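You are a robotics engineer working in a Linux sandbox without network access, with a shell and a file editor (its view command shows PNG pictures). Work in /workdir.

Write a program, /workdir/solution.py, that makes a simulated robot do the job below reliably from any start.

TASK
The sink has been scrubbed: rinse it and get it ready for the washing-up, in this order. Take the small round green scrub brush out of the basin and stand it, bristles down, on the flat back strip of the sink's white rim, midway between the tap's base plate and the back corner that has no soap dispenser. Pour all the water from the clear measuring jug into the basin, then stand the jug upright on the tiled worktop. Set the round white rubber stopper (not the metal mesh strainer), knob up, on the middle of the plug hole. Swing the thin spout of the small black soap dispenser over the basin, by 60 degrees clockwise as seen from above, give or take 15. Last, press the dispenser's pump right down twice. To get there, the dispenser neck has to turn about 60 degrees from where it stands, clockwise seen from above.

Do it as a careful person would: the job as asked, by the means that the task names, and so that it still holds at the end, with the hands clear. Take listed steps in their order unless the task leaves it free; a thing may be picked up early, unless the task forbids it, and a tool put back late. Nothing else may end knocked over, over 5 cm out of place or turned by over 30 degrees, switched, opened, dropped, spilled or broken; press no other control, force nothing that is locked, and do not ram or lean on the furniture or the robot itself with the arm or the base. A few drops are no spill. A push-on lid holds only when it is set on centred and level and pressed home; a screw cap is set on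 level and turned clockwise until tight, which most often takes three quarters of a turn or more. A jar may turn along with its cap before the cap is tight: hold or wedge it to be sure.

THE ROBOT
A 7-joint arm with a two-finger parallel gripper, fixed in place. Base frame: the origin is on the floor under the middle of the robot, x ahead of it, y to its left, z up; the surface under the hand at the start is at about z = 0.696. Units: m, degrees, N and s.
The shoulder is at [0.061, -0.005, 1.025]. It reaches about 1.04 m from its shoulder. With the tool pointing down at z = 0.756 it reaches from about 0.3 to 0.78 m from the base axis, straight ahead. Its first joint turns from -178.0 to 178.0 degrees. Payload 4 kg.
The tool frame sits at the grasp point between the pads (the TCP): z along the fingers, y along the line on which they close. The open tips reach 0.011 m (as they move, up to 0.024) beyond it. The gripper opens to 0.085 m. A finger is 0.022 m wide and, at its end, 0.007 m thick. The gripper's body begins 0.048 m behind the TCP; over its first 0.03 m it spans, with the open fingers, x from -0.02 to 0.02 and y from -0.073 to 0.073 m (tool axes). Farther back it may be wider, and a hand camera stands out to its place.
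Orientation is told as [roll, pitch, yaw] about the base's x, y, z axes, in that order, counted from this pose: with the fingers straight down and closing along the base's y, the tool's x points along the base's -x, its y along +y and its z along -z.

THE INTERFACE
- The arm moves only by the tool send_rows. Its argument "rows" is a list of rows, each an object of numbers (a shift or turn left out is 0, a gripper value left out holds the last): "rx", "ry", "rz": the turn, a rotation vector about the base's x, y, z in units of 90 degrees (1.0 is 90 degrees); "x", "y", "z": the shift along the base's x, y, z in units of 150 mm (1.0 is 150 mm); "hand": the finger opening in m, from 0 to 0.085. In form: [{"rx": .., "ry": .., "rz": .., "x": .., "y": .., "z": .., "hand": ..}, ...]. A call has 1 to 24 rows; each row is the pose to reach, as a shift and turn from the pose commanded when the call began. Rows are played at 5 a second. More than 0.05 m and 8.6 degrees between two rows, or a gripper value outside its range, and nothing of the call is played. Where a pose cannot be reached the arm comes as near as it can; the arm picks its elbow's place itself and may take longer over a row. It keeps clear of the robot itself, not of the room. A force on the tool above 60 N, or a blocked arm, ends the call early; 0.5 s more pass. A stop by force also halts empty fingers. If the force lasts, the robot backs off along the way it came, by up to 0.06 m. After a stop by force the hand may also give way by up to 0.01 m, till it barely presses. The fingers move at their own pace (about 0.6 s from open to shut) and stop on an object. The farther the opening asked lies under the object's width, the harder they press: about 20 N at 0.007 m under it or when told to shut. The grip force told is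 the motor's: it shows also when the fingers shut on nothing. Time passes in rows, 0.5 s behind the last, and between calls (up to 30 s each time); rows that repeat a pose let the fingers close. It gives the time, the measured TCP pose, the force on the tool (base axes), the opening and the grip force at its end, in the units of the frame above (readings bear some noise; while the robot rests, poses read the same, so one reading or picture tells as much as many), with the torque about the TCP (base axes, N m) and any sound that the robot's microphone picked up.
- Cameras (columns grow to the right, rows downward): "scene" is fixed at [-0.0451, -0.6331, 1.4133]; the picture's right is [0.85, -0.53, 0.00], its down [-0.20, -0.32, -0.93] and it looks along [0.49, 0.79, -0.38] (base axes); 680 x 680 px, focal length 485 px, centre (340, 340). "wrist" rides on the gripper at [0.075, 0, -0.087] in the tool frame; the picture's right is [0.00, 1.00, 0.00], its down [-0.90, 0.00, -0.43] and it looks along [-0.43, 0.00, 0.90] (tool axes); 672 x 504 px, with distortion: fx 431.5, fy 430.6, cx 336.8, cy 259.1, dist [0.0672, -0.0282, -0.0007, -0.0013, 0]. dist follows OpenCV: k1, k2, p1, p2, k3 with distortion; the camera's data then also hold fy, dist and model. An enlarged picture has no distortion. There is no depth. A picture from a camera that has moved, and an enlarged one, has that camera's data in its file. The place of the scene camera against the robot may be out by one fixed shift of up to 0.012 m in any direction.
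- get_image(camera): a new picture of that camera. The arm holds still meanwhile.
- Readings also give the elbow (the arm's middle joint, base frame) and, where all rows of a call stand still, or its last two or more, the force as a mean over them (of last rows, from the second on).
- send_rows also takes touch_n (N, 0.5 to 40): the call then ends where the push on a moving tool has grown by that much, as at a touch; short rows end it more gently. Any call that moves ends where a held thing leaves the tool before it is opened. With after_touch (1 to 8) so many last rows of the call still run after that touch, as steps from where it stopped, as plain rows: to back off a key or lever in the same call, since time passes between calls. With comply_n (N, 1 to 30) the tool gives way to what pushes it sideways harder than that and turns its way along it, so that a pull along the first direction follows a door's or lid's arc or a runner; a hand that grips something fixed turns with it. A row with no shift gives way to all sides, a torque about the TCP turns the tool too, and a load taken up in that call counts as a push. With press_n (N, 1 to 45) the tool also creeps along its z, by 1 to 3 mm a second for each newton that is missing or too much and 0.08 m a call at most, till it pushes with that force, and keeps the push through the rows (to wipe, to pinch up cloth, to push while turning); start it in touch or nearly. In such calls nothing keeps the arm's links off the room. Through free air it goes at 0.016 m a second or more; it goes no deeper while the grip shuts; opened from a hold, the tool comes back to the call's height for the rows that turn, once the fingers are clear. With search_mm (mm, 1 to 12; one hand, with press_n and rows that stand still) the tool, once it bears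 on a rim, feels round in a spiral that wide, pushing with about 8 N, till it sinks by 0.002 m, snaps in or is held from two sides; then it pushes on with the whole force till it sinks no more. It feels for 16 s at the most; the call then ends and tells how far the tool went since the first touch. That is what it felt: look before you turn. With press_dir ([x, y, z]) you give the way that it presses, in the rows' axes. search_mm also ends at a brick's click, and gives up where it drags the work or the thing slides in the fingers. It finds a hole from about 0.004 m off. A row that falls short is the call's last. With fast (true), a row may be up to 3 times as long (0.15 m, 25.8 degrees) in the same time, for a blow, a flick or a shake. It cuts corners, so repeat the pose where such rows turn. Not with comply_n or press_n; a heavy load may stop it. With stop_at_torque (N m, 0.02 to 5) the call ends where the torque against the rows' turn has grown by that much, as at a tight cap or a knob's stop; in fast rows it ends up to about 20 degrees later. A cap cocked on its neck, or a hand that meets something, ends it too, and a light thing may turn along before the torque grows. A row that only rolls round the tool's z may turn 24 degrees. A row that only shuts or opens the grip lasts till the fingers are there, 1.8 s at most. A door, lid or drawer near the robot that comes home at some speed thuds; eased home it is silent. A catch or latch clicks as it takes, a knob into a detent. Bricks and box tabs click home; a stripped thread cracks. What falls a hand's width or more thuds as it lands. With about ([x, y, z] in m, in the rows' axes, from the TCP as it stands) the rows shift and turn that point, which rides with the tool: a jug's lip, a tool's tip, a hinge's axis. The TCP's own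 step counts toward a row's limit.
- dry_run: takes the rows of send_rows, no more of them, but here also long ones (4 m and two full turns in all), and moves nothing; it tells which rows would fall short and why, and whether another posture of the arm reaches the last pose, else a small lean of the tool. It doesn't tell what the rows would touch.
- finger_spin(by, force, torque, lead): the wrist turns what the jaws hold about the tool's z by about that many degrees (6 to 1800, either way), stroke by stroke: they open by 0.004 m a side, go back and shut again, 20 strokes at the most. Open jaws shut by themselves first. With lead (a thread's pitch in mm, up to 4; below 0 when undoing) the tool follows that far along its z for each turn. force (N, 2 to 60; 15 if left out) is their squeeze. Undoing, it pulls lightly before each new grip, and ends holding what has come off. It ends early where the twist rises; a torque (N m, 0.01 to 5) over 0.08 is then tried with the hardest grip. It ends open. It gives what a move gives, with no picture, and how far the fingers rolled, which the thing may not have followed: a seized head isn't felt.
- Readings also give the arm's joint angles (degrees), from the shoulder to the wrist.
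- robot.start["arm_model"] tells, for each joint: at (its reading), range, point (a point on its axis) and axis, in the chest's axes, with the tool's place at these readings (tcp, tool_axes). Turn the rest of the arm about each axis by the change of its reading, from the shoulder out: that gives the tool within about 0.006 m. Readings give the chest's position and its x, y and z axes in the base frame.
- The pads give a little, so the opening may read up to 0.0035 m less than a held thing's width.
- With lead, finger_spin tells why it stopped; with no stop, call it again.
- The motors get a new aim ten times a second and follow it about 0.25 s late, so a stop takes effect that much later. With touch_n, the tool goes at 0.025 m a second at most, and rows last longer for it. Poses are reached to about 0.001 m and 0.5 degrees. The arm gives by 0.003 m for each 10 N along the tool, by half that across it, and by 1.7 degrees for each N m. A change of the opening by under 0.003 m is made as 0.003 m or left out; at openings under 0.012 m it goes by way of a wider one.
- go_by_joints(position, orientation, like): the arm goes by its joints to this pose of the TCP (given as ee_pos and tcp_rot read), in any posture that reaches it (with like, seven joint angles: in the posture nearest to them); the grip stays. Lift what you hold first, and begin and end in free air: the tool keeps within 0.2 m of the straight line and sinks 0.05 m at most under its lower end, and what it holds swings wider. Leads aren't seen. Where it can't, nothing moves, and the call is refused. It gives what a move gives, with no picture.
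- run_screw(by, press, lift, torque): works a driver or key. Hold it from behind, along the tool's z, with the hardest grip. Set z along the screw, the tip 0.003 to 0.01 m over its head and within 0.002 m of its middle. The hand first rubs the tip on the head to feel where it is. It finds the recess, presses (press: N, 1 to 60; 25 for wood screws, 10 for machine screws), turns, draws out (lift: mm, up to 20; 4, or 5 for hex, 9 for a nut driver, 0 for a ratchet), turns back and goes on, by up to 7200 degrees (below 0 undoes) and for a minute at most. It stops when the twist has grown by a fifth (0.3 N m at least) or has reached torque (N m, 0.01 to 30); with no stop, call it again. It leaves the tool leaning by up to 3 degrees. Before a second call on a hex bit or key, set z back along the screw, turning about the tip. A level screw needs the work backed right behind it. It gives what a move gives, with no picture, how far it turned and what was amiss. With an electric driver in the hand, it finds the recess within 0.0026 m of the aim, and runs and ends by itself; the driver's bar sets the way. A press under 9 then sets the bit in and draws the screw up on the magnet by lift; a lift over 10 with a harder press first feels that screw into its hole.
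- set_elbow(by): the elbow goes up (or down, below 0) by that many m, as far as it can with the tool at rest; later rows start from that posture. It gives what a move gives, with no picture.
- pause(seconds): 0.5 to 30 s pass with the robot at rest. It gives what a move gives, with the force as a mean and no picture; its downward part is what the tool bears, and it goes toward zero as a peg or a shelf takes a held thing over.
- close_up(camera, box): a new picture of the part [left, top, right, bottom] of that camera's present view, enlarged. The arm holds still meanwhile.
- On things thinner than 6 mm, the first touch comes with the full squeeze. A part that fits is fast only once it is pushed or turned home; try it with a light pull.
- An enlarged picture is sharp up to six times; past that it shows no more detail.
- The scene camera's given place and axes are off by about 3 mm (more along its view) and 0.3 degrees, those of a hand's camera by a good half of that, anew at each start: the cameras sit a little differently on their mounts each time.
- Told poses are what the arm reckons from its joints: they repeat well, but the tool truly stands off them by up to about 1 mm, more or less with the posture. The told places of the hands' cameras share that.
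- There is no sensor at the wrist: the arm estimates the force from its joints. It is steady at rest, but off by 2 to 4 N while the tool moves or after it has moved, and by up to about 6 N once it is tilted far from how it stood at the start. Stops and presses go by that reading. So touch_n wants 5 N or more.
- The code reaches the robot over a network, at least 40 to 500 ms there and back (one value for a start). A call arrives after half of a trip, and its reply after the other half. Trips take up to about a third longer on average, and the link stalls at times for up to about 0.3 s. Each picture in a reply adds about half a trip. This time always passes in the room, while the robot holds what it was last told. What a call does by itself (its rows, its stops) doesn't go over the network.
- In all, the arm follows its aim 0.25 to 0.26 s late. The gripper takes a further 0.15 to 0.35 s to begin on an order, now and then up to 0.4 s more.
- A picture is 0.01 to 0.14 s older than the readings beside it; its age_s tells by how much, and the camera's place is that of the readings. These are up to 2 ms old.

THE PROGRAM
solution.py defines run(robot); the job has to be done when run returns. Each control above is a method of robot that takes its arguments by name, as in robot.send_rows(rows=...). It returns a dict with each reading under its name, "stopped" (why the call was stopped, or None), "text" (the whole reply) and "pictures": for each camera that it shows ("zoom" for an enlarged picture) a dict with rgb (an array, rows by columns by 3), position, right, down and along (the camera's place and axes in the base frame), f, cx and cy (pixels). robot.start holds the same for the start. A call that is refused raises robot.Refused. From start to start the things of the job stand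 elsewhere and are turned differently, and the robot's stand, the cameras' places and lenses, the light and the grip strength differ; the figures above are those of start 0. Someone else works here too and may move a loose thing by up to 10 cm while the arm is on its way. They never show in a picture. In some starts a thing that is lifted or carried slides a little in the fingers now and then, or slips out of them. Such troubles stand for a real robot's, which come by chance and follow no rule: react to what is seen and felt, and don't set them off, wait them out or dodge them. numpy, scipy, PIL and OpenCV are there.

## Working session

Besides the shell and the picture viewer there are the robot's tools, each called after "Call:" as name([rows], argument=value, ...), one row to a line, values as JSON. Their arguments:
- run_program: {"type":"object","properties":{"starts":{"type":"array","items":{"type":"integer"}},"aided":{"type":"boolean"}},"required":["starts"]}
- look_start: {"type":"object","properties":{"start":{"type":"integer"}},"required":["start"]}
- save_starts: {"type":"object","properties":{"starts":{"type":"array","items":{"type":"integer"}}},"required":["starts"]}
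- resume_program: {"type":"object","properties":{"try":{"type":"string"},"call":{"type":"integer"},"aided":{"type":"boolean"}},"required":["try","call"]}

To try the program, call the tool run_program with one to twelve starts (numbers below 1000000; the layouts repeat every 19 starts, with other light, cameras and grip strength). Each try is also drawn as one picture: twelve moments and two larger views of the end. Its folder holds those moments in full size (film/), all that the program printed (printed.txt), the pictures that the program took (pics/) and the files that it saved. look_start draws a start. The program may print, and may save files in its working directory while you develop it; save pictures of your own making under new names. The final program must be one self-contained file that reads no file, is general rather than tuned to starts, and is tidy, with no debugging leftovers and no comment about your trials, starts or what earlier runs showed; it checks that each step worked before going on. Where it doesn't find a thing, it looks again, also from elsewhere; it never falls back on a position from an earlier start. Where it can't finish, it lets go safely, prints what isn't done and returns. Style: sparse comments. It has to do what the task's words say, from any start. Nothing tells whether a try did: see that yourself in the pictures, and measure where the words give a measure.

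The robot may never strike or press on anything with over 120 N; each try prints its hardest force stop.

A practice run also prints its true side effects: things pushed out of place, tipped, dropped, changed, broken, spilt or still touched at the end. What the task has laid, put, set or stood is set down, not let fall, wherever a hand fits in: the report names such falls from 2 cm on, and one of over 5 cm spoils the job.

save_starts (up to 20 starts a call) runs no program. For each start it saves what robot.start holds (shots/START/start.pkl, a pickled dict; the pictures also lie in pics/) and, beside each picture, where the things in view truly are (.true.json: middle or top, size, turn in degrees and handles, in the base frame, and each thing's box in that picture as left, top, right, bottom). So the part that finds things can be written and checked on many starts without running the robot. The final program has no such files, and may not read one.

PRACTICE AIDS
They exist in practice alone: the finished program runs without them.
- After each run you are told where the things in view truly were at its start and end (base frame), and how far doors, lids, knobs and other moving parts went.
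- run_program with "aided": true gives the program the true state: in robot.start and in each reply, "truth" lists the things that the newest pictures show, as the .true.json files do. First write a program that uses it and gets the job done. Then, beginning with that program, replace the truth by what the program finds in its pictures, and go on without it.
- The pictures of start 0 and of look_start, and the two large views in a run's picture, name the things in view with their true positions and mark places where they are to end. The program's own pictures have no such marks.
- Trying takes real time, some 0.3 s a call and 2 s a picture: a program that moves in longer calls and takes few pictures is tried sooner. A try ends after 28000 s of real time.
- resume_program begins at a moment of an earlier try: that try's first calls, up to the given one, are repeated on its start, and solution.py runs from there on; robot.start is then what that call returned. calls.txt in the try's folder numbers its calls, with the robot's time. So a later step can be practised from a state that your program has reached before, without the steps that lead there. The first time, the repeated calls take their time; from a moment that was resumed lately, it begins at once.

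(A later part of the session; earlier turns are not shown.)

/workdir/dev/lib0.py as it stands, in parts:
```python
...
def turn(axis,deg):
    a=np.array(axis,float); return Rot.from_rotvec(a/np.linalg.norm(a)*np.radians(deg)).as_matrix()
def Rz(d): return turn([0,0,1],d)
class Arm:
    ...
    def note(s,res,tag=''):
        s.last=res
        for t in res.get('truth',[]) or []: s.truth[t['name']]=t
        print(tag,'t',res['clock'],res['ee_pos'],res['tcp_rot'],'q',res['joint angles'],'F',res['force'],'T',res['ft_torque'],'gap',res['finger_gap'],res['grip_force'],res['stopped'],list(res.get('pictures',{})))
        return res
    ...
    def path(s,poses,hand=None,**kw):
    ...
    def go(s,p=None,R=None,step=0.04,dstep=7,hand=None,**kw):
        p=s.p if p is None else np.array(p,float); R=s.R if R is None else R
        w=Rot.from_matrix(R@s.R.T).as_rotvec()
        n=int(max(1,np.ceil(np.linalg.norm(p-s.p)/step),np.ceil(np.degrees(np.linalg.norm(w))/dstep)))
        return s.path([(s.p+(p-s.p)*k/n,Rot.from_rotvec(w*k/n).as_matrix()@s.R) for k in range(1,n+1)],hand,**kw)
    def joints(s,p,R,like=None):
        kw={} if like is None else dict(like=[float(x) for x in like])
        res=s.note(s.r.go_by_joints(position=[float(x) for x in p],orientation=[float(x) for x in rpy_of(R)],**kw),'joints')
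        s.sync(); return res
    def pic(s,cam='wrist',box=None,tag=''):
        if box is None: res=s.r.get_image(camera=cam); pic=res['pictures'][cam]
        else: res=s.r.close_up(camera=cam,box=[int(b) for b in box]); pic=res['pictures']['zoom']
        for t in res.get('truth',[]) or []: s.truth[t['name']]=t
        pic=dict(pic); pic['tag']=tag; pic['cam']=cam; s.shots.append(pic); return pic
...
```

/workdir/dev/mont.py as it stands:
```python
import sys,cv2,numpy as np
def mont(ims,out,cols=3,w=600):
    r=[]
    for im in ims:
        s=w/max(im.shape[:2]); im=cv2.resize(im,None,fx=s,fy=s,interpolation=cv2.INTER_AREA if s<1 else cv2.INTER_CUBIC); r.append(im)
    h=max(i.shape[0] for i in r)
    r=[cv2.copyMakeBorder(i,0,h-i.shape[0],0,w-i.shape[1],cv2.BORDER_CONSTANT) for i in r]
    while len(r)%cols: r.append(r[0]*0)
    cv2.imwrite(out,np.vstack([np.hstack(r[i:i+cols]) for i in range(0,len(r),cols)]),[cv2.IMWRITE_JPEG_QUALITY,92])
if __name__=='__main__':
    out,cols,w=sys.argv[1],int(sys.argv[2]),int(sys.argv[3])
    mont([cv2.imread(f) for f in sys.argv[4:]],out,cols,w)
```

View /workdir/my/a.jpg

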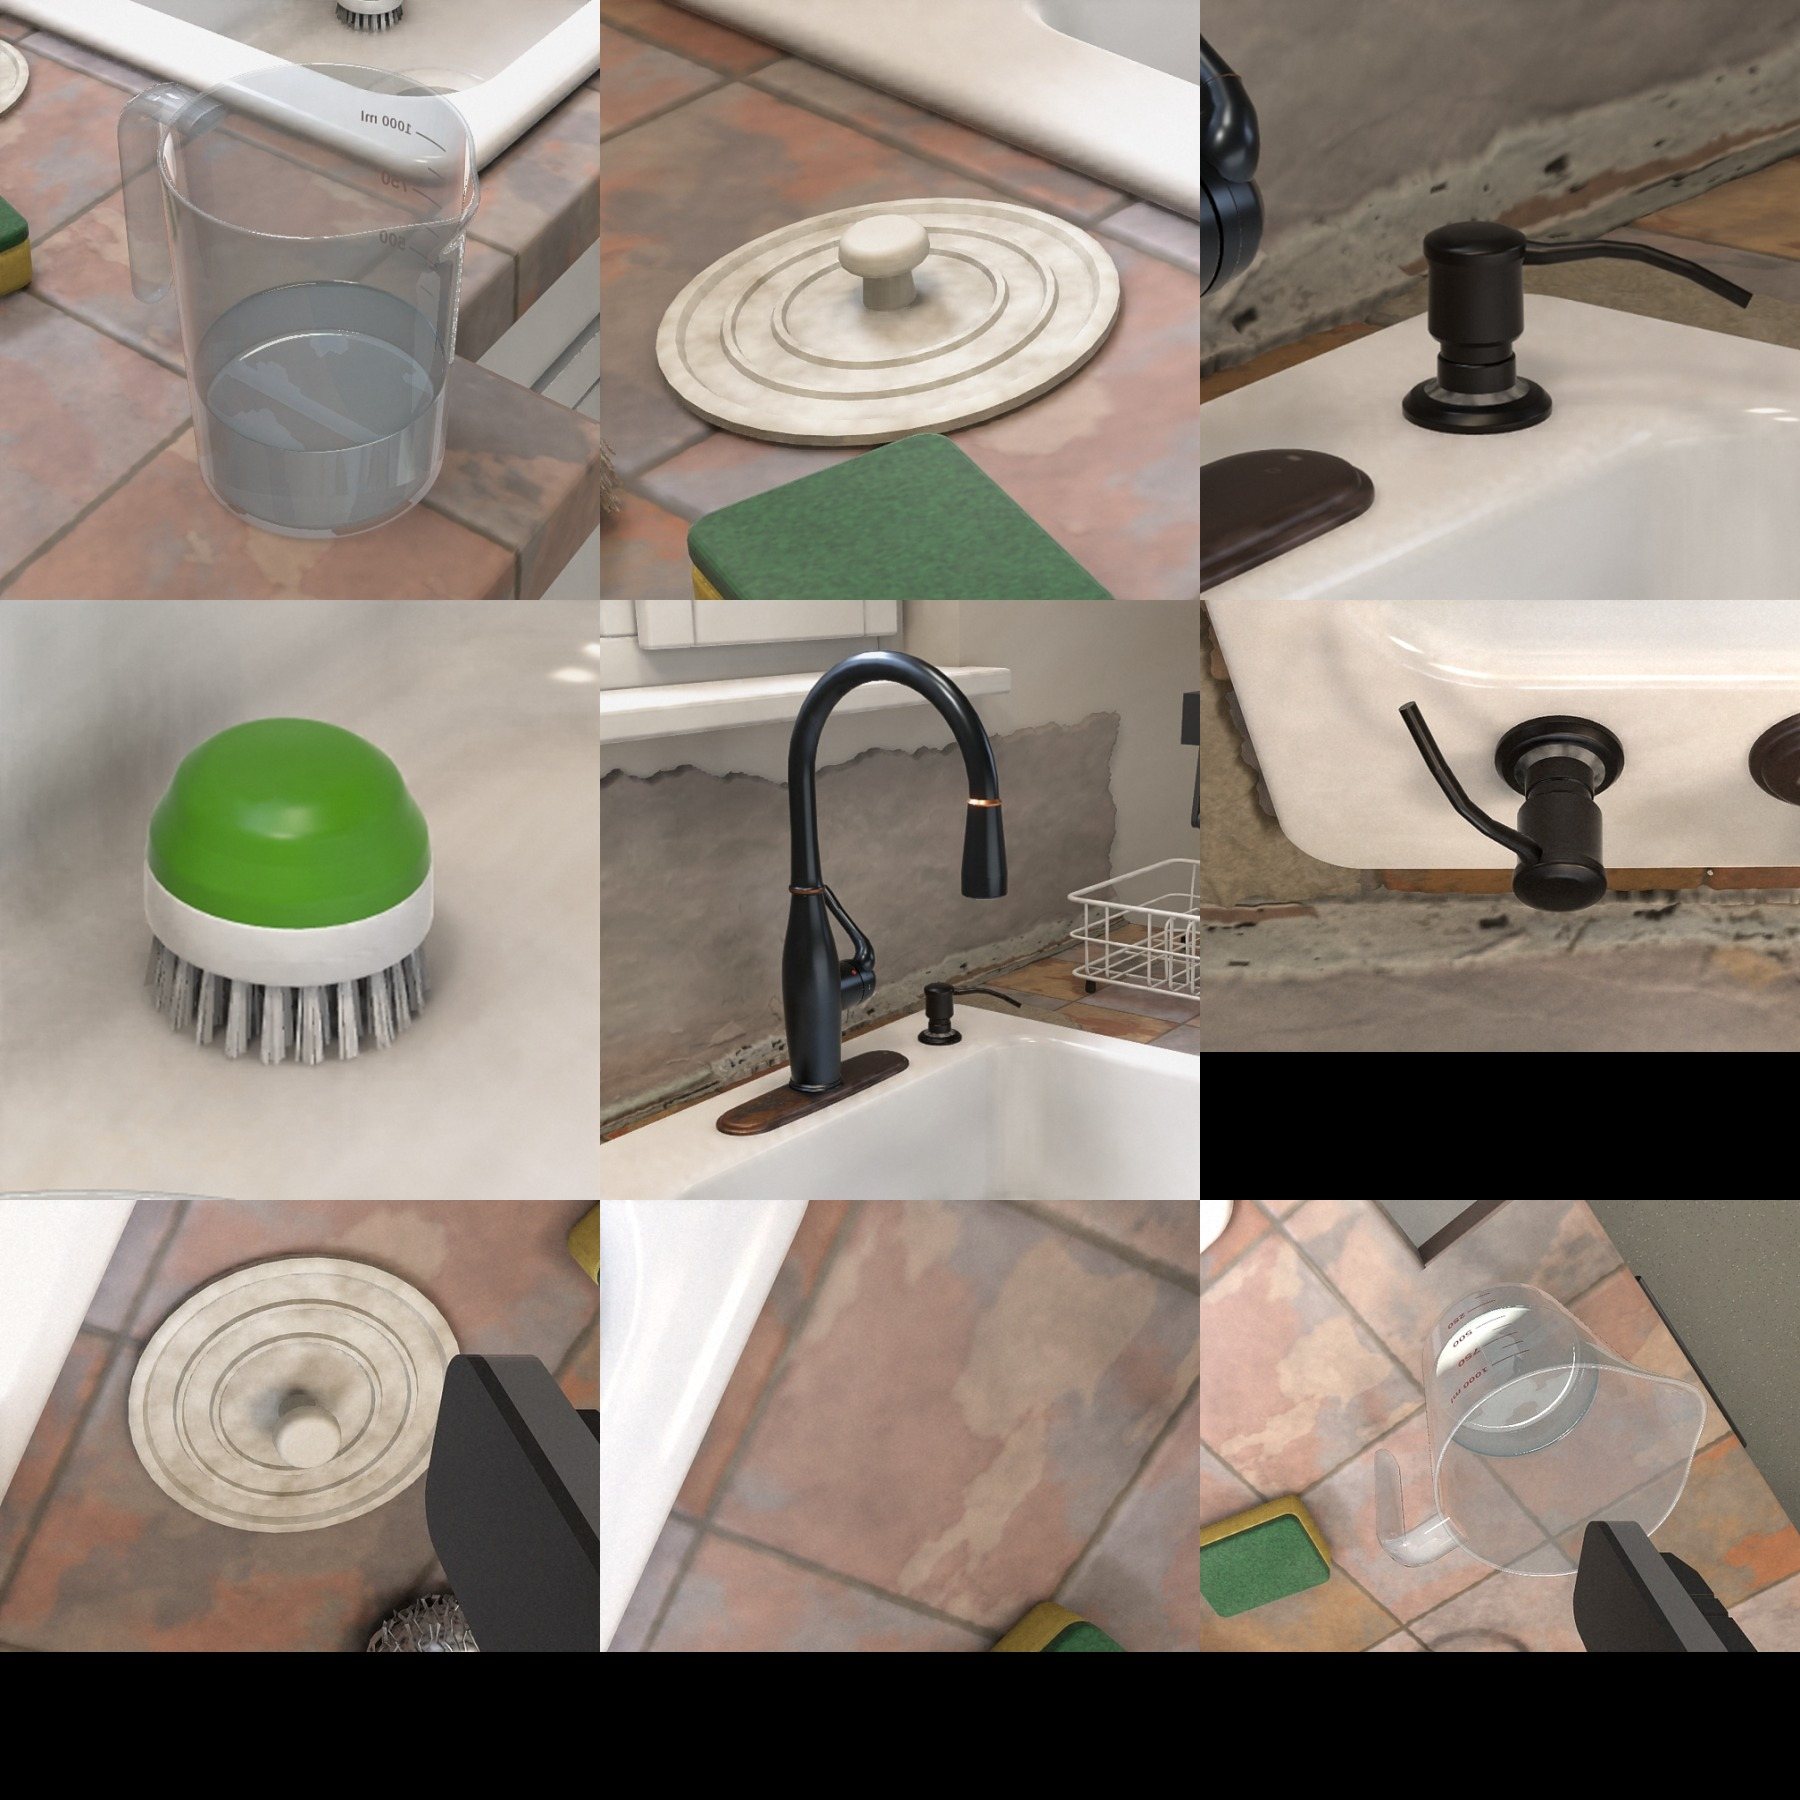

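```bash
cd /workdir && cat > dev/data.py <<'EOF'
import pickle,json,numpy as np,cv2
def load(s):
    d=pickle.load(open(f'/workdir/shots/{s}/start.pkl','rb'))
    t={x['name']:x for x in json.load(open(f'/workdir/shots/{s}/pics/000_scene.true.json'))['things']}
    t.update({x['name']:x for x in json.load(open(f'/workdir/shots/{s}/pics/000_wrist.true.json'))['things']})
    return d,t
def frame(t):
    """room frame: origin under the plug hole, x to the wall"""
    a=np.radians(t['white sink']['yaw']+90); R=np.array([[np.cos(a),-np.sin(a),0],[np.sin(a),np.cos(a),0],[0,0,1]])
    o=np.array(t['plug hole']['top'])*[1,1,0]
    return R,o
def proj(pic,P):
    d=np.asarray(P,float)-pic['position']; z=d@pic['along']; x=d@pic['right']/z; y=d@pic['down']/z
    if 'dist' in pic:
        k1,k2,p1,p2,k3=pic['dist']; r2=x*x+y*y; g=1+k1*r2+k2*r2*r2+k3*r2**3
        x,y=x*g+2*p1*x*y+p2*(r2+2*x*x),y*g+p1*(r2+2*y*y)+2*p2*x*y
    return np.stack([pic['cx']+pic['f']*x,pic['cy']+pic.get('fy',pic['f'])*y],-1)
def warp(pic,P):
    uv=proj(pic,P).astype(np.float32)
    return cv2.remap(pic['rgb'],uv[...,0]-.5,uv[...,1]-.5,cv2.INTER_LINEAR)
EOF
python3 -c "
import sys; sys.path.insert(0,'dev')
from data import *
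xs=np.arange(0.5,-0.75,-0.001); ys=np.arange(1.1,-0.7,-0.001)
X,Y=np.meshgrid(xs,ys,indexing='ij')
ims=[]
for s in [2,4,6,7,8,9,11,14,16,17,18]:
    d,t=load(s); R,o=frame(t)
    P=np.stack([X,Y,X*0+0.91],-1)@R.T+o
    ims.append(warp(d['pictures']['scene'],P))
im=np.median(np.array(ims),0).astype(np.uint8)[:,:,::-1].copy()
for x in np.arange(-.7,.51,.1): 
    v=int(round((0.5-x)/.001)); cv2.line(im,(0,v),(1800,v),(255,255,0),1); cv2.putText(im,'%.1f'%x,(0,v-2),0,.6,(0,255,255),2)
for y in np.arange(-.7,1.11,.1): 
    u=int(round((1.1-y)/.001)); cv2.line(im,(u,0),(u,1250),(255,255,0),1); cv2.putText(im,'%.1f'%y,(u+2,15),0,.6,(0,255,255),2)
for s in range(19):
    d,t=load(s); R,o=frame(t)
    f=lambda p:(np.array(p)-o)@R
    px=lambda p:(int((1.1-p[1])*1000),int((.5-p[0])*1000))
    j=f(t['measuring jug']['centre']); h=f(t['measuring jug']['handles'][0]); b=f([.06,0,0]); br=f(t['palm scrub brush']['centre'])
    cv2.circle(im,px(j),4,(0,0,255),-1); cv2.line(im,px(j),px(h),(0,0,255),1); cv2.circle(im,px(b),5,(255,0,255),-1); cv2.circle(im,px(br),3,(255,0,0),-1)
    print(s,j.round(3),round(t['measuring jug']['yaw']-t['white sink']['yaw']-90),b.round(3),br.round(3))
cv2.imwrite('my/a.jpg',im)
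"
```

```text
0 [-0.286  0.635  0.975] 21 [-0.473 -0.031  0.   ] [ 0.116 -0.1    0.723]
1 [-0.276  0.633  0.975] -109 [-0.473 -0.081  0.   ] [ 0.125 -0.099  0.723]
2 [-0.271  0.505  0.975] 94 [-0.523 -0.031  0.   ] [ 0.124 -0.137  0.723]
3 [-0.291  0.529  0.975] 41 [-0.473  0.019  0.   ] [ 0.107 -0.141  0.723]
4 [-0.285  0.596  0.975] 11 [-0.523  0.019  0.   ] [ 0.122 -0.092  0.723]
5 [-0.247  0.545  0.975] 28 [-0.473  0.019  0.   ] [ 0.128 -0.141  0.724]
6 [-0.257  0.58   0.975] 160 [-0.473 -0.031  0.   ] [ 0.117 -0.148  0.723]
7 [-0.309  0.575  0.975] 174 [-0.473  0.019  0.   ] [ 0.109 -0.138  0.723]
8 [-0.282  0.574  0.975] 12 [-0.473 -0.081  0.   ] [ 0.12  -0.127  0.723]
9 [-0.31   0.679  0.975] -106 [-0.473 -0.081  0.   ] [ 0.121 -0.132  0.723]
10 [-0.258  0.537  0.975] -151 [-0.473 -0.031  0.   ] [ 0.124 -0.109  0.723]
11 [-0.264  0.544  0.975] 37 [-0.491  0.112  0.   ] [ 0.113 -0.139  0.723]
12 [-0.279  0.516  0.975] -2 [-0.523 -0.081  0.   ] [ 0.124 -0.089  0.723]
13 [-0.27   0.618  0.975] -112 [-0.523  0.019  0.   ] [ 0.127 -0.123  0.724]
14 [-0.288  0.686  0.975] -116 [-0.473 -0.031  0.   ] [ 0.127 -0.129  0.724]
15 [-0.286  0.517  0.975] -10 [-0.473 -0.031  0.   ] [ 0.126 -0.141  0.724]
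16 [-0.266  0.544  0.975] -83 [-0.473 -0.081  0.   ] [ 0.123 -0.089  0.723]
17 [-0.294  0.676  0.975] -89 [-0.49   0.211  0.   ] [ 0.107 -0.091  0.723]
18 [-0.246  0.601  0.975] -165 [-0.473 -0.081  0.   ] [ 0.124 -0.109  0.723]
```

View /workdir/my/a.jpg

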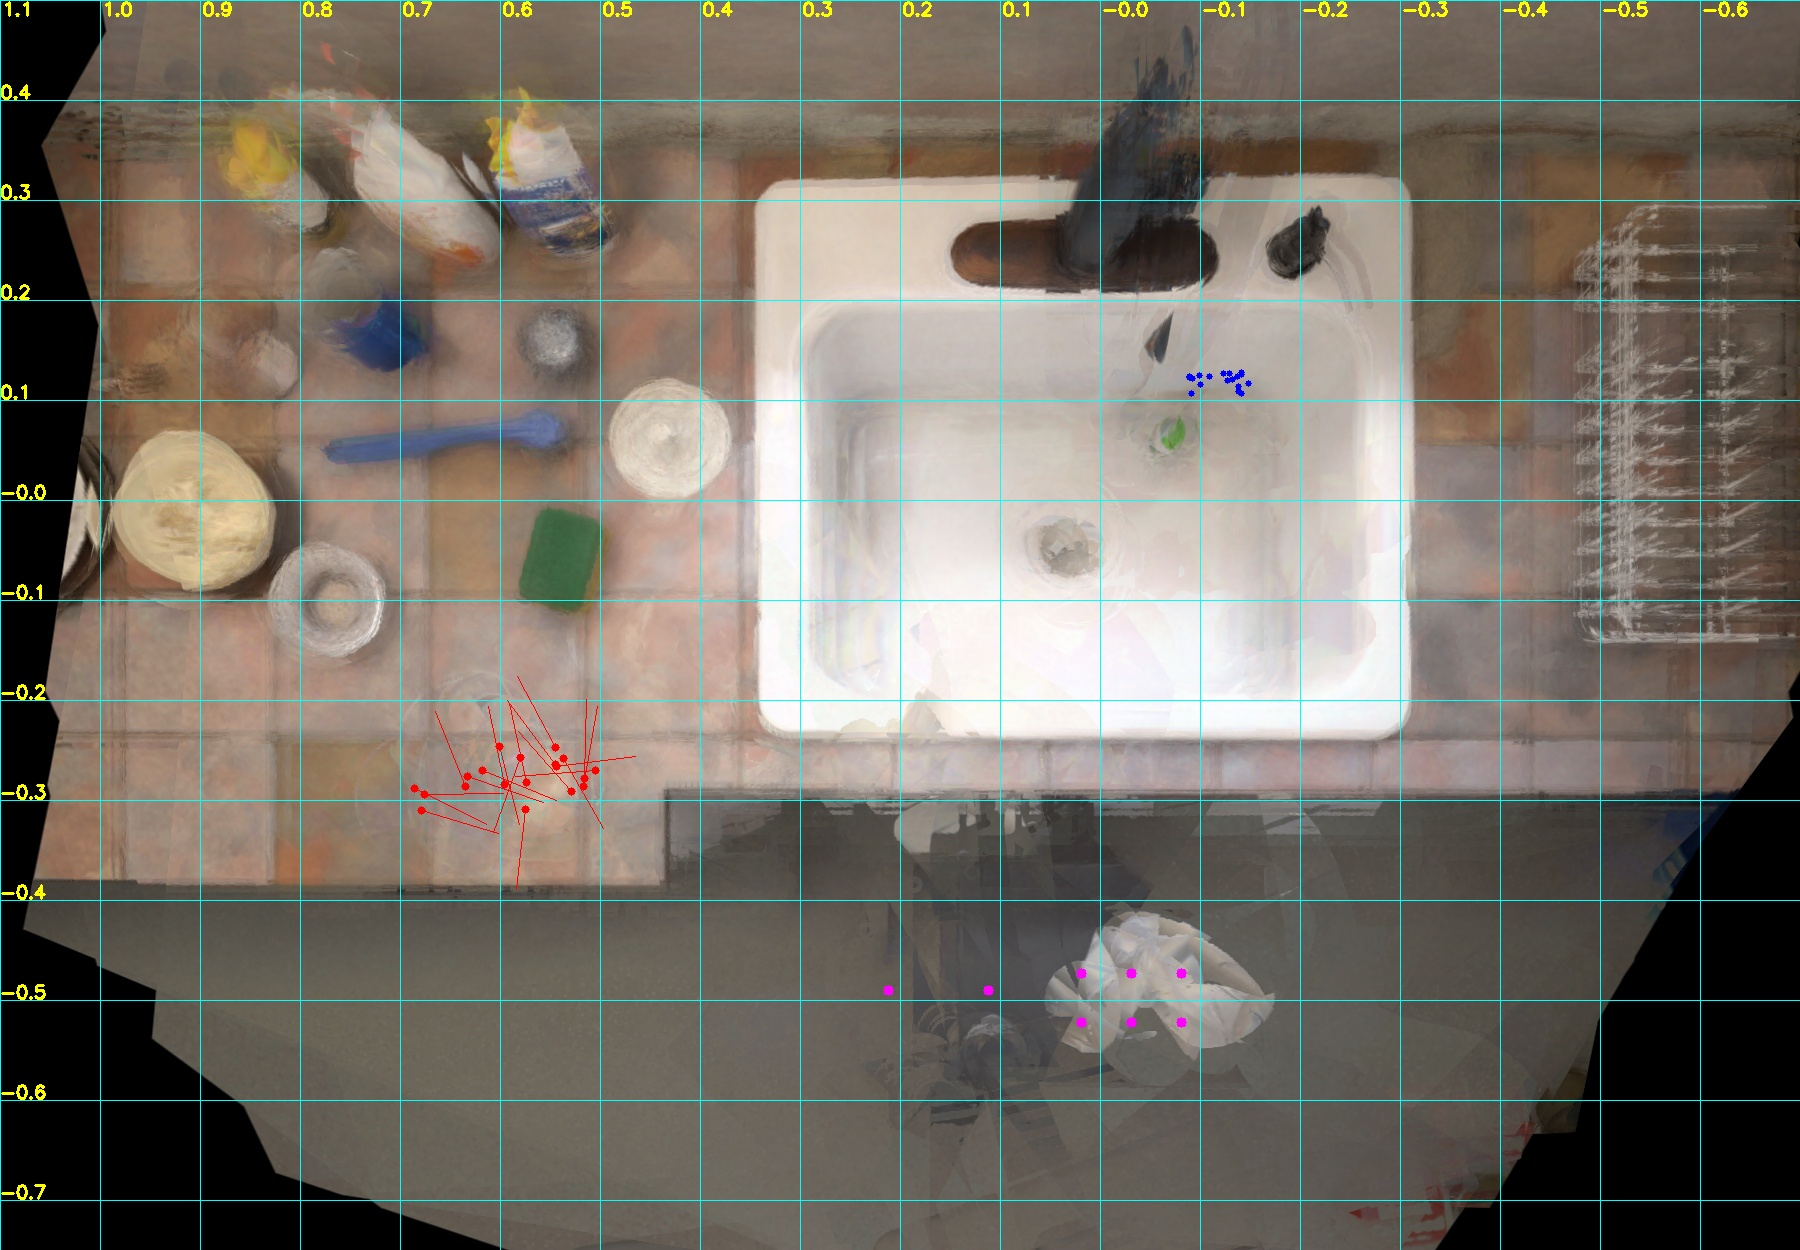

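```bash
cd /workdir && cat > dev/m1.py <<'EOF'
import sys; sys.path.insert(0,'dev')
from data import *
from mont import mont
def tri(obs):
    A=np.zeros((3,3)); b=np.zeros(3); L=[]
    for s,u,v in obs:
        d,t=load(s); R,o=frame(t); p=d['pictures']['scene']
        r=p['along']+p['right']*(u-p['cx'])/p['f']+p['down']*(v-p['cy'])/p['f']; r=r/np.linalg.norm(r)@R; c=(p['position']-o)@R
        M=np.eye(3)-np.outer(r,r); A+=M; b+=M@c; L.append((M,c))
    X=np.linalg.solve(A,b); return X.round(3),[round(np.linalg.norm(M@(X-c)),3) for M,c in L]
print('sill corner low',tri([(7,160,69),(6,82,104),(0,395,191),(16,169,94),(9,220,98),(3,362,180),(13,386,196)]))
print('sill corner top',tri([(7,158,57),(6,78,92),(0,394,180),(16,168,82),(9,219,87),(3,362,168)]))
print('cleanser cap',tri([(7,170,157),(6,118,186),(0,367,244),(16,174,178),(9,221,169),(3,334,240)]))
print('spray top',tri([(7,95,143),(16,108,156),(9,160,148),(3,305,213)]))
print('mast foot',tri([(0,96,538),(13,75,556)]))
S={s['tag']:s for s in pickle.load(open('runs/002_start12/shots.pkl','rb'))}
d,t=load(12); R,o=frame(t)
def plane(pic,origin,ex,ez,hw,z0,z1,res,grid):
    us=np.arange(-hw,hw,res); vs=np.arange(z1,z0,-res); U,V=np.meshgrid(us,vs)
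    P=np.array(origin)+U[...,None]*np.array(ex)+V[...,None]*np.array(ez)
    im=warp(pic,P)[:,:,::-1].copy()
    for g in np.arange(-1,1.5,grid):
        if -hw<g<hw: u=int((g+hw)/res); cv2.line(im,(u,0),(u,9999),(255,255,0),1); cv2.putText(im,'%g'%round(g*1000),(u+1,12),0,.4,(0,0,255),1)
        if z0<g<z1: v=int((z1-g)/res); cv2.line(im,(0,v),(9999,v),(255,255,0),1); cv2.putText(im,'%g'%round(g*1000),(0,v-1),0,.4,(0,0,255),1)
    return im
a=plane(S['tap'],o+[0.15,0.019,0],[1,0,0],[0,0,1],.25,.88,1.38,.5/800,.05)
b=plane(d['pictures']['scene'],[.3576,.117,0],[1,0,0],[0,0,1],.2,1.15,1.55,.4/800,.05)
d13,_=load(13)
c=plane(d13['pictures']['scene'],[.3708,-.0639,0],[1,0,0],[0,0,1],.25,1.15,1.65,.5/800,.05)
d15,_=load(15)
e=plane(d15['pictures']['scene'],[.2009,.3178,0],[1,0,0],[0,0,1],.2,1.15,1.55,.4/800,.05)
mont([a,b,c,e],'my/a.jpg',2,800)
EOF
python3 dev/m1.py
```

```text
sill corner low (array([0.325, 0.493, 1.28 ]), [np.float64(0.012), np.float64(0.009), np.float64(0.001), np.float64(0.007), np.float64(0.002), np.float64(0.008), np.float64(0.012)])
sill corner top (array([0.323, 0.489, 1.307]), [np.float64(0.013), np.float64(0.007), np.float64(0.006), np.float64(0.005), np.float64(0.004), np.float64(0.004)])
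cleanser cap (array([0.254, 0.516, 1.127]), [np.float64(0.014), np.float64(0.003), np.float64(0.006), np.float64(0.006), np.float64(0.007), np.float64(0.004)])
spray top (array([0.256, 0.638, 1.179]), [np.float64(0.012), np.float64(0.003), np.float64(0.01), np.float64(0.003)])
mast foot (array([-0.614,  0.524,  0.458]), [np.float64(0.019), np.float64(0.019)])
```

View /workdir/my/a.jpg

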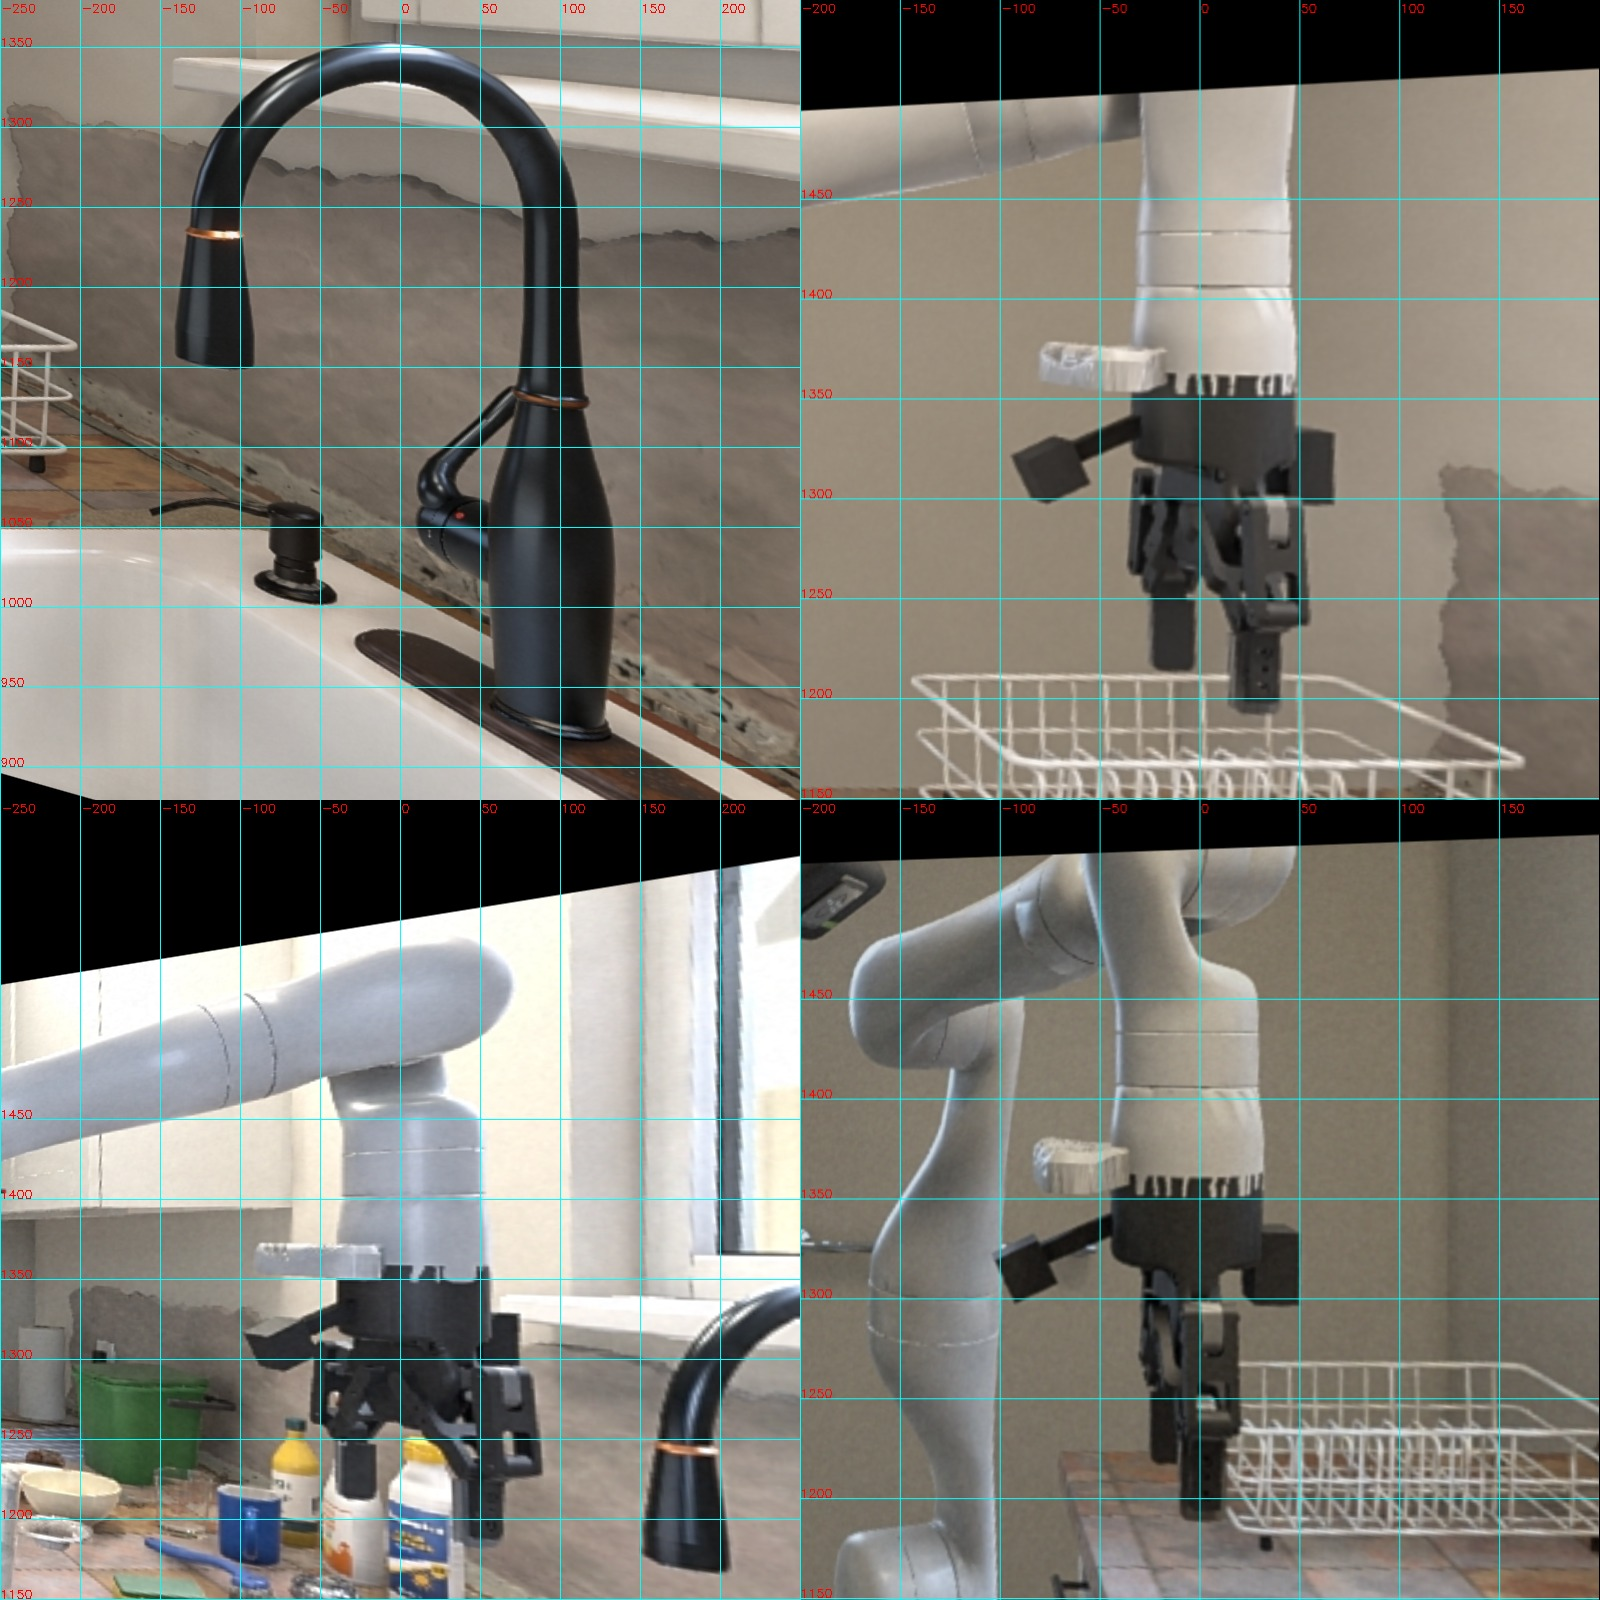

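```bash
cd /workdir && cat > dev/kin0.py <<'EOF'
class Kin:
    def __init__(s,start):
        m=start['arm_model']; A=np.array(start['chest axes']).T; c=np.array(start['chest position'])
        s.at=np.radians(m['at']); s.lim=np.radians(m['range'])
        s.pt=np.array(m['point'])@A.T+c; s.ax=np.array(m['axis'])@A.T; s.ax/=np.linalg.norm(s.ax,axis=1)[:,None]
        s.tcp=A@m['tcp']+c; s.R=Rot.from_matrix(A@np.array(m['tool_axes']).T).as_matrix()
    def fk(s,q):
        R=np.eye(3); t=np.zeros(3); P=[];W=[]
        for i in range(7):
            P.append(R@s.pt[i]+t); W.append(R@s.ax[i])
            r=Rot.from_rotvec(s.ax[i]*(q[i]-s.at[i])).as_matrix()
            t=t+R@(s.pt[i]-r@s.pt[i]); R=R@r
        p=R@s.tcp+t; P=np.array(P); W=np.array(W)
        return p,R@s.R,np.vstack([np.cross(W,p-P).T,W.T])
EOF
cat > dev/e2.py <<'EOF'
def run(robot):
    a=Arm(robot); k=Kin(robot.start); log=[]
    def rec(kind,extra=None):
        log.append((kind,a.p.copy(),a.R.copy(),dict((x,a.last[x]) for x in ('joint angles','ee_pos','tcp_rot','clock','elbow')),extra))
    rec('start')
    def J(q):
        p,R,_=k.fk(np.radians(q))
        try: r=a.joints(p,R,q); print('   wanted',q,p.round(4)); rec('joints',q)
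        except robot.Refused as e: print('refused',q,e)
    def steps(dp,dR,n,rows=2):
        for i in range(n):
            a.go(a.p+np.array(dp),dR@a.R,step=np.linalg.norm(dp)/rows+1e-6 if np.any(dp) else 1); rec('rows')
    J([20,5,0,85,0,90,100]); print(a.last['text'])
    steps([0,0,0],np.eye(3),3)
    steps([0,.05,0],np.eye(3),4)
    steps([0,0,0],Rz(14),4)
    steps([0,0,0],turn([0,1,0],-10),3)
    J([60,20,50,85,-20,80,60])
    steps([0,0,0],np.eye(3),3)
    steps([0,-.04,0],np.eye(3),4)
    steps([0,0,0],turn([1,0,0],-10),3)
    J([20,5,0,85,0,90,100])
    J([20,5,0,85,0,90,-100])
    J([20,5,0,85,0,90,-95])
    J([-20,25,-60,85,30,90,-95])
    steps([0,0,0],np.eye(3),2)
    steps([0,.04,0],np.eye(3),4)
    J([20,5,0,85,0,90,-95])
    J([20,5,0,85,150,-90,60])
    steps([0,.04,0],np.eye(3),2)
    J([120,-5,100,85,0,90,60])
    r=a.note(robot.set_elbow(by=-0.02)); rec('elbow')
    pickle.dump((robot.start['arm_model'],log),open('log.pkl','wb'))
EOF
cat dev/lib0.py dev/kin0.py dev/e2.py > solution.py
```

```text
(no output)
```

Call:
run_program(starts=[12], aided=true)

```text
start 12: the program ran to its end; ended at 85 s after 42 calls; force stops 0; side effects: none; picture: runs/003_start12/film.png
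truly, at the start (base frame, m): palm scrub brush middle [0.707, -0.008, 0.723], turned -42.0 degrees; sink ledge top [0.832, 0.325, 0.915], turned -90.0 degrees; measuring jug middle [0.304, 0.597, 0.975], turned -2.0 degrees; white sink middle [0.656, 0.099, 0.673], turned -90.0 degrees; rubber sink stopper middle [0.64, 0.51, 0.917], turned -90.0 degrees; plug hole top [0.583, 0.081, 0.696], turned -90.0 degrees; dispenser neck middle [0.82, -0.107, 0.942], turned to 60.0 degrees (shut 0.0, open 60.0); soap pump middle [0.816, -0.109, 0.961], slid to -0.0 (shut 0.0, open 0.013); tap spout middle [0.71, 0.1, 1.256], turned to 0.0 degrees (shut 0.0, open 55.0)
truly, at the end (base frame, m): palm scrub brush middle [0.707, -0.008, 0.723], turned -42.0 degrees; sink ledge top [0.832, 0.325, 0.915], turned -90.0 degrees; measuring jug middle [0.304, 0.597, 0.975], turned -2.0 degrees; white sink middle [0.656, 0.099, 0.673], turned -90.0 degrees; rubber sink stopper middle [0.64, 0.51, 0.917], turned -90.0 degrees; plug hole top [0.583, 0.081, 0.696], turned -90.0 degrees; soap pump middle [0.816, -0.109, 0.961], slid to -0.0 (shut 0.0, open 0.013); tap spout middle [0.71, 0.1, 1.256], turned to 0.0 degrees (shut 0.0, open 55.0)
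truly, parts that move: dispenser neck turns from 0 (shut) to 60 (open) degrees: 60 at the start, 60 to 60 on the way, 60 at the end; soap pump slides from 0 (shut) to 13 (open) mm: -0 at the start, -0 to -0 on the way, -0 at the end; tap spout turns from 0 (shut) to 55 (open) degrees: 0 at the start, 0 to 0 on the way, 0 at the end; temperature knob turns from 0 (shut) to 80 (open) degrees: -0 at the start, -0 to -0 on the way, -0 at the end; tap lever turns from 0 (shut) to 28 (open) degrees: 0 at the start, 0 to 0 on the way, 0 at the end
2 0.1 None []
   wanted [20, 5, 0, 85, 0, 90, -95] [0.3893 0.1213 1.1344]
joints t 48.0 [0.451, 0.0797, 1.0661] [7.0, 8.7, 126.6] q [-18.0, 23.5, -55.6, 84.9, 27.8, 89.1, -92.8] F [-0.1, -0.6, -1.6] T [0.0, 0.03, 0.01] gap 0.0852 0.1 None []
   wanted [-20, 25, -60, 85, 30, 90, -95] [0.451  0.0799 1.0658]
rows t 48.8 [0.4508, 0.0797, 1.066] [7.0, 8.7, 126.6] q [-17.9, 23.5, -55.5, 84.9, 27.8, 89.1, -92.8] F [-0.2, -0.7, -1.3] T [0.02, 0.03, 0.01] gap 0.0852 0.0 None []
rows t 49.6 [0.4508, 0.0797, 1.0661] [7.0, 8.7, 126.6] q [-17.9, 23.5, -55.5, 84.9, 27.8, 89.1, -92.8] F [-0.2, -0.8, -1.2] T [0.04, 0.02, 0.02] gap 0.0852 0.1 None []
rows t 50.5 [0.4507, 0.1202, 1.0651] [7.1, 8.8, 126.6] q [-10.3, 25.5, -54.0, 82.2, 28.3, 90.8, -98.0] F [0.8, 0.7, -1.0] T [-0.2, 0.15, -0.04] gap 0.0852 0.3 None []
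rows t 51.5 [0.4511, 0.1602, 1.0659] [7.0, 8.7, 126.6] q [-3.7, 28.2, -54.1, 78.6, 29.6, 93.2, -103.3] F [0.5, 0.6, 0.2] T [-0.09, 0.08, -0.02] gap 0.0852 0.0 None []
rows t 52.5 [0.4512, 0.2005, 1.0656] [7.1, 8.7, 126.6] q [3.6, 30.9, -52.2, 74.2, 30.2, 95.3, -107.2] F [0.1, 0.5, -0.1] T [-0.15, -0.01, -0.01] gap 0.0852 0.2 None []
rows t 53.4 [0.4507, 0.2396, 1.066] [7.1, 8.7, 126.6] q [9.8, 34.1, -52.1, 69.3, 31.9, 98.1, -111.1] F [-1.1, 0.6, 0.6] T [-0.08, -0.19, -0.02] gap 0.0852 0.0 None []
joints t 56.5 [0.3896, 0.1215, 1.1344] [-0.1, 0.2, 105.1] q [18.2, 5.1, -2.2, 84.9, 0.4, 90.0, -95.3] F [-0.1, 0.6, 0.3] T [-0.24, -0.07, -0.03] gap 0.0852 0.0 None []
   wanted [20, 5, 0, 85, 0, 90, -95] [0.3893 0.1213 1.1344]
joints t 69.8 [0.3369, 0.2667, 1.1756] [16.0, -25.4, 76.4] q [19.9, 5.1, -0.4, 84.8, 150.3, -90.0, 59.8] F [-0.5, 1.2, -1.4] T [-0.05, -0.06, 0.19] gap 0.0852 0.0 None []
   wanted [20, 5, 0, 85, 150, -90, 60] [0.3369 0.2663 1.1758]
rows t 70.8 [0.3367, 0.3065, 1.176] [16.0, -25.4, 76.5] q [23.7, 7.4, -2.9, 82.1, 150.8, -87.3, 54.1] F [-0.4, 0.7, 0.9] T [-0.16, -0.11, 0.17] gap 0.0852 0.1 None []
rows t 71.8 [0.3367, 0.3473, 1.1759] [16.0, -25.3, 76.5] q [27.6, 10.2, -5.0, 78.8, 151.8, -84.9, 48.6] F [-0.1, 1.4, -1.2] T [-0.16, -0.12, 0.23] gap 0.0852 0.1 None []
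joints t 83.3 [0.392, 0.124, 1.1603] [1.2, 6.3, -100.1] q [118.3, -7.1, 95.1, 85.0, 2.5, 89.9, 57.1] F [0.9, 0.7, -0.6] T [-0.17, 0.13, 0.07] gap 0.0852 0.1 None []
   wanted [120, -5, 100, 85, 0, 90, 60] [0.3913 0.1239 1.16  ]
 t 84.6 [0.3909, 0.1239, 1.16] [1.2, 6.3, -100.1] q [121.1, -18.1, 82.1, 85.1, 14.6, 91.7, 42.6] F [-0.2, 0.1, -0.4] T [-0.08, -0.02, 0.11] gap 0.0852 0.1 None []
```

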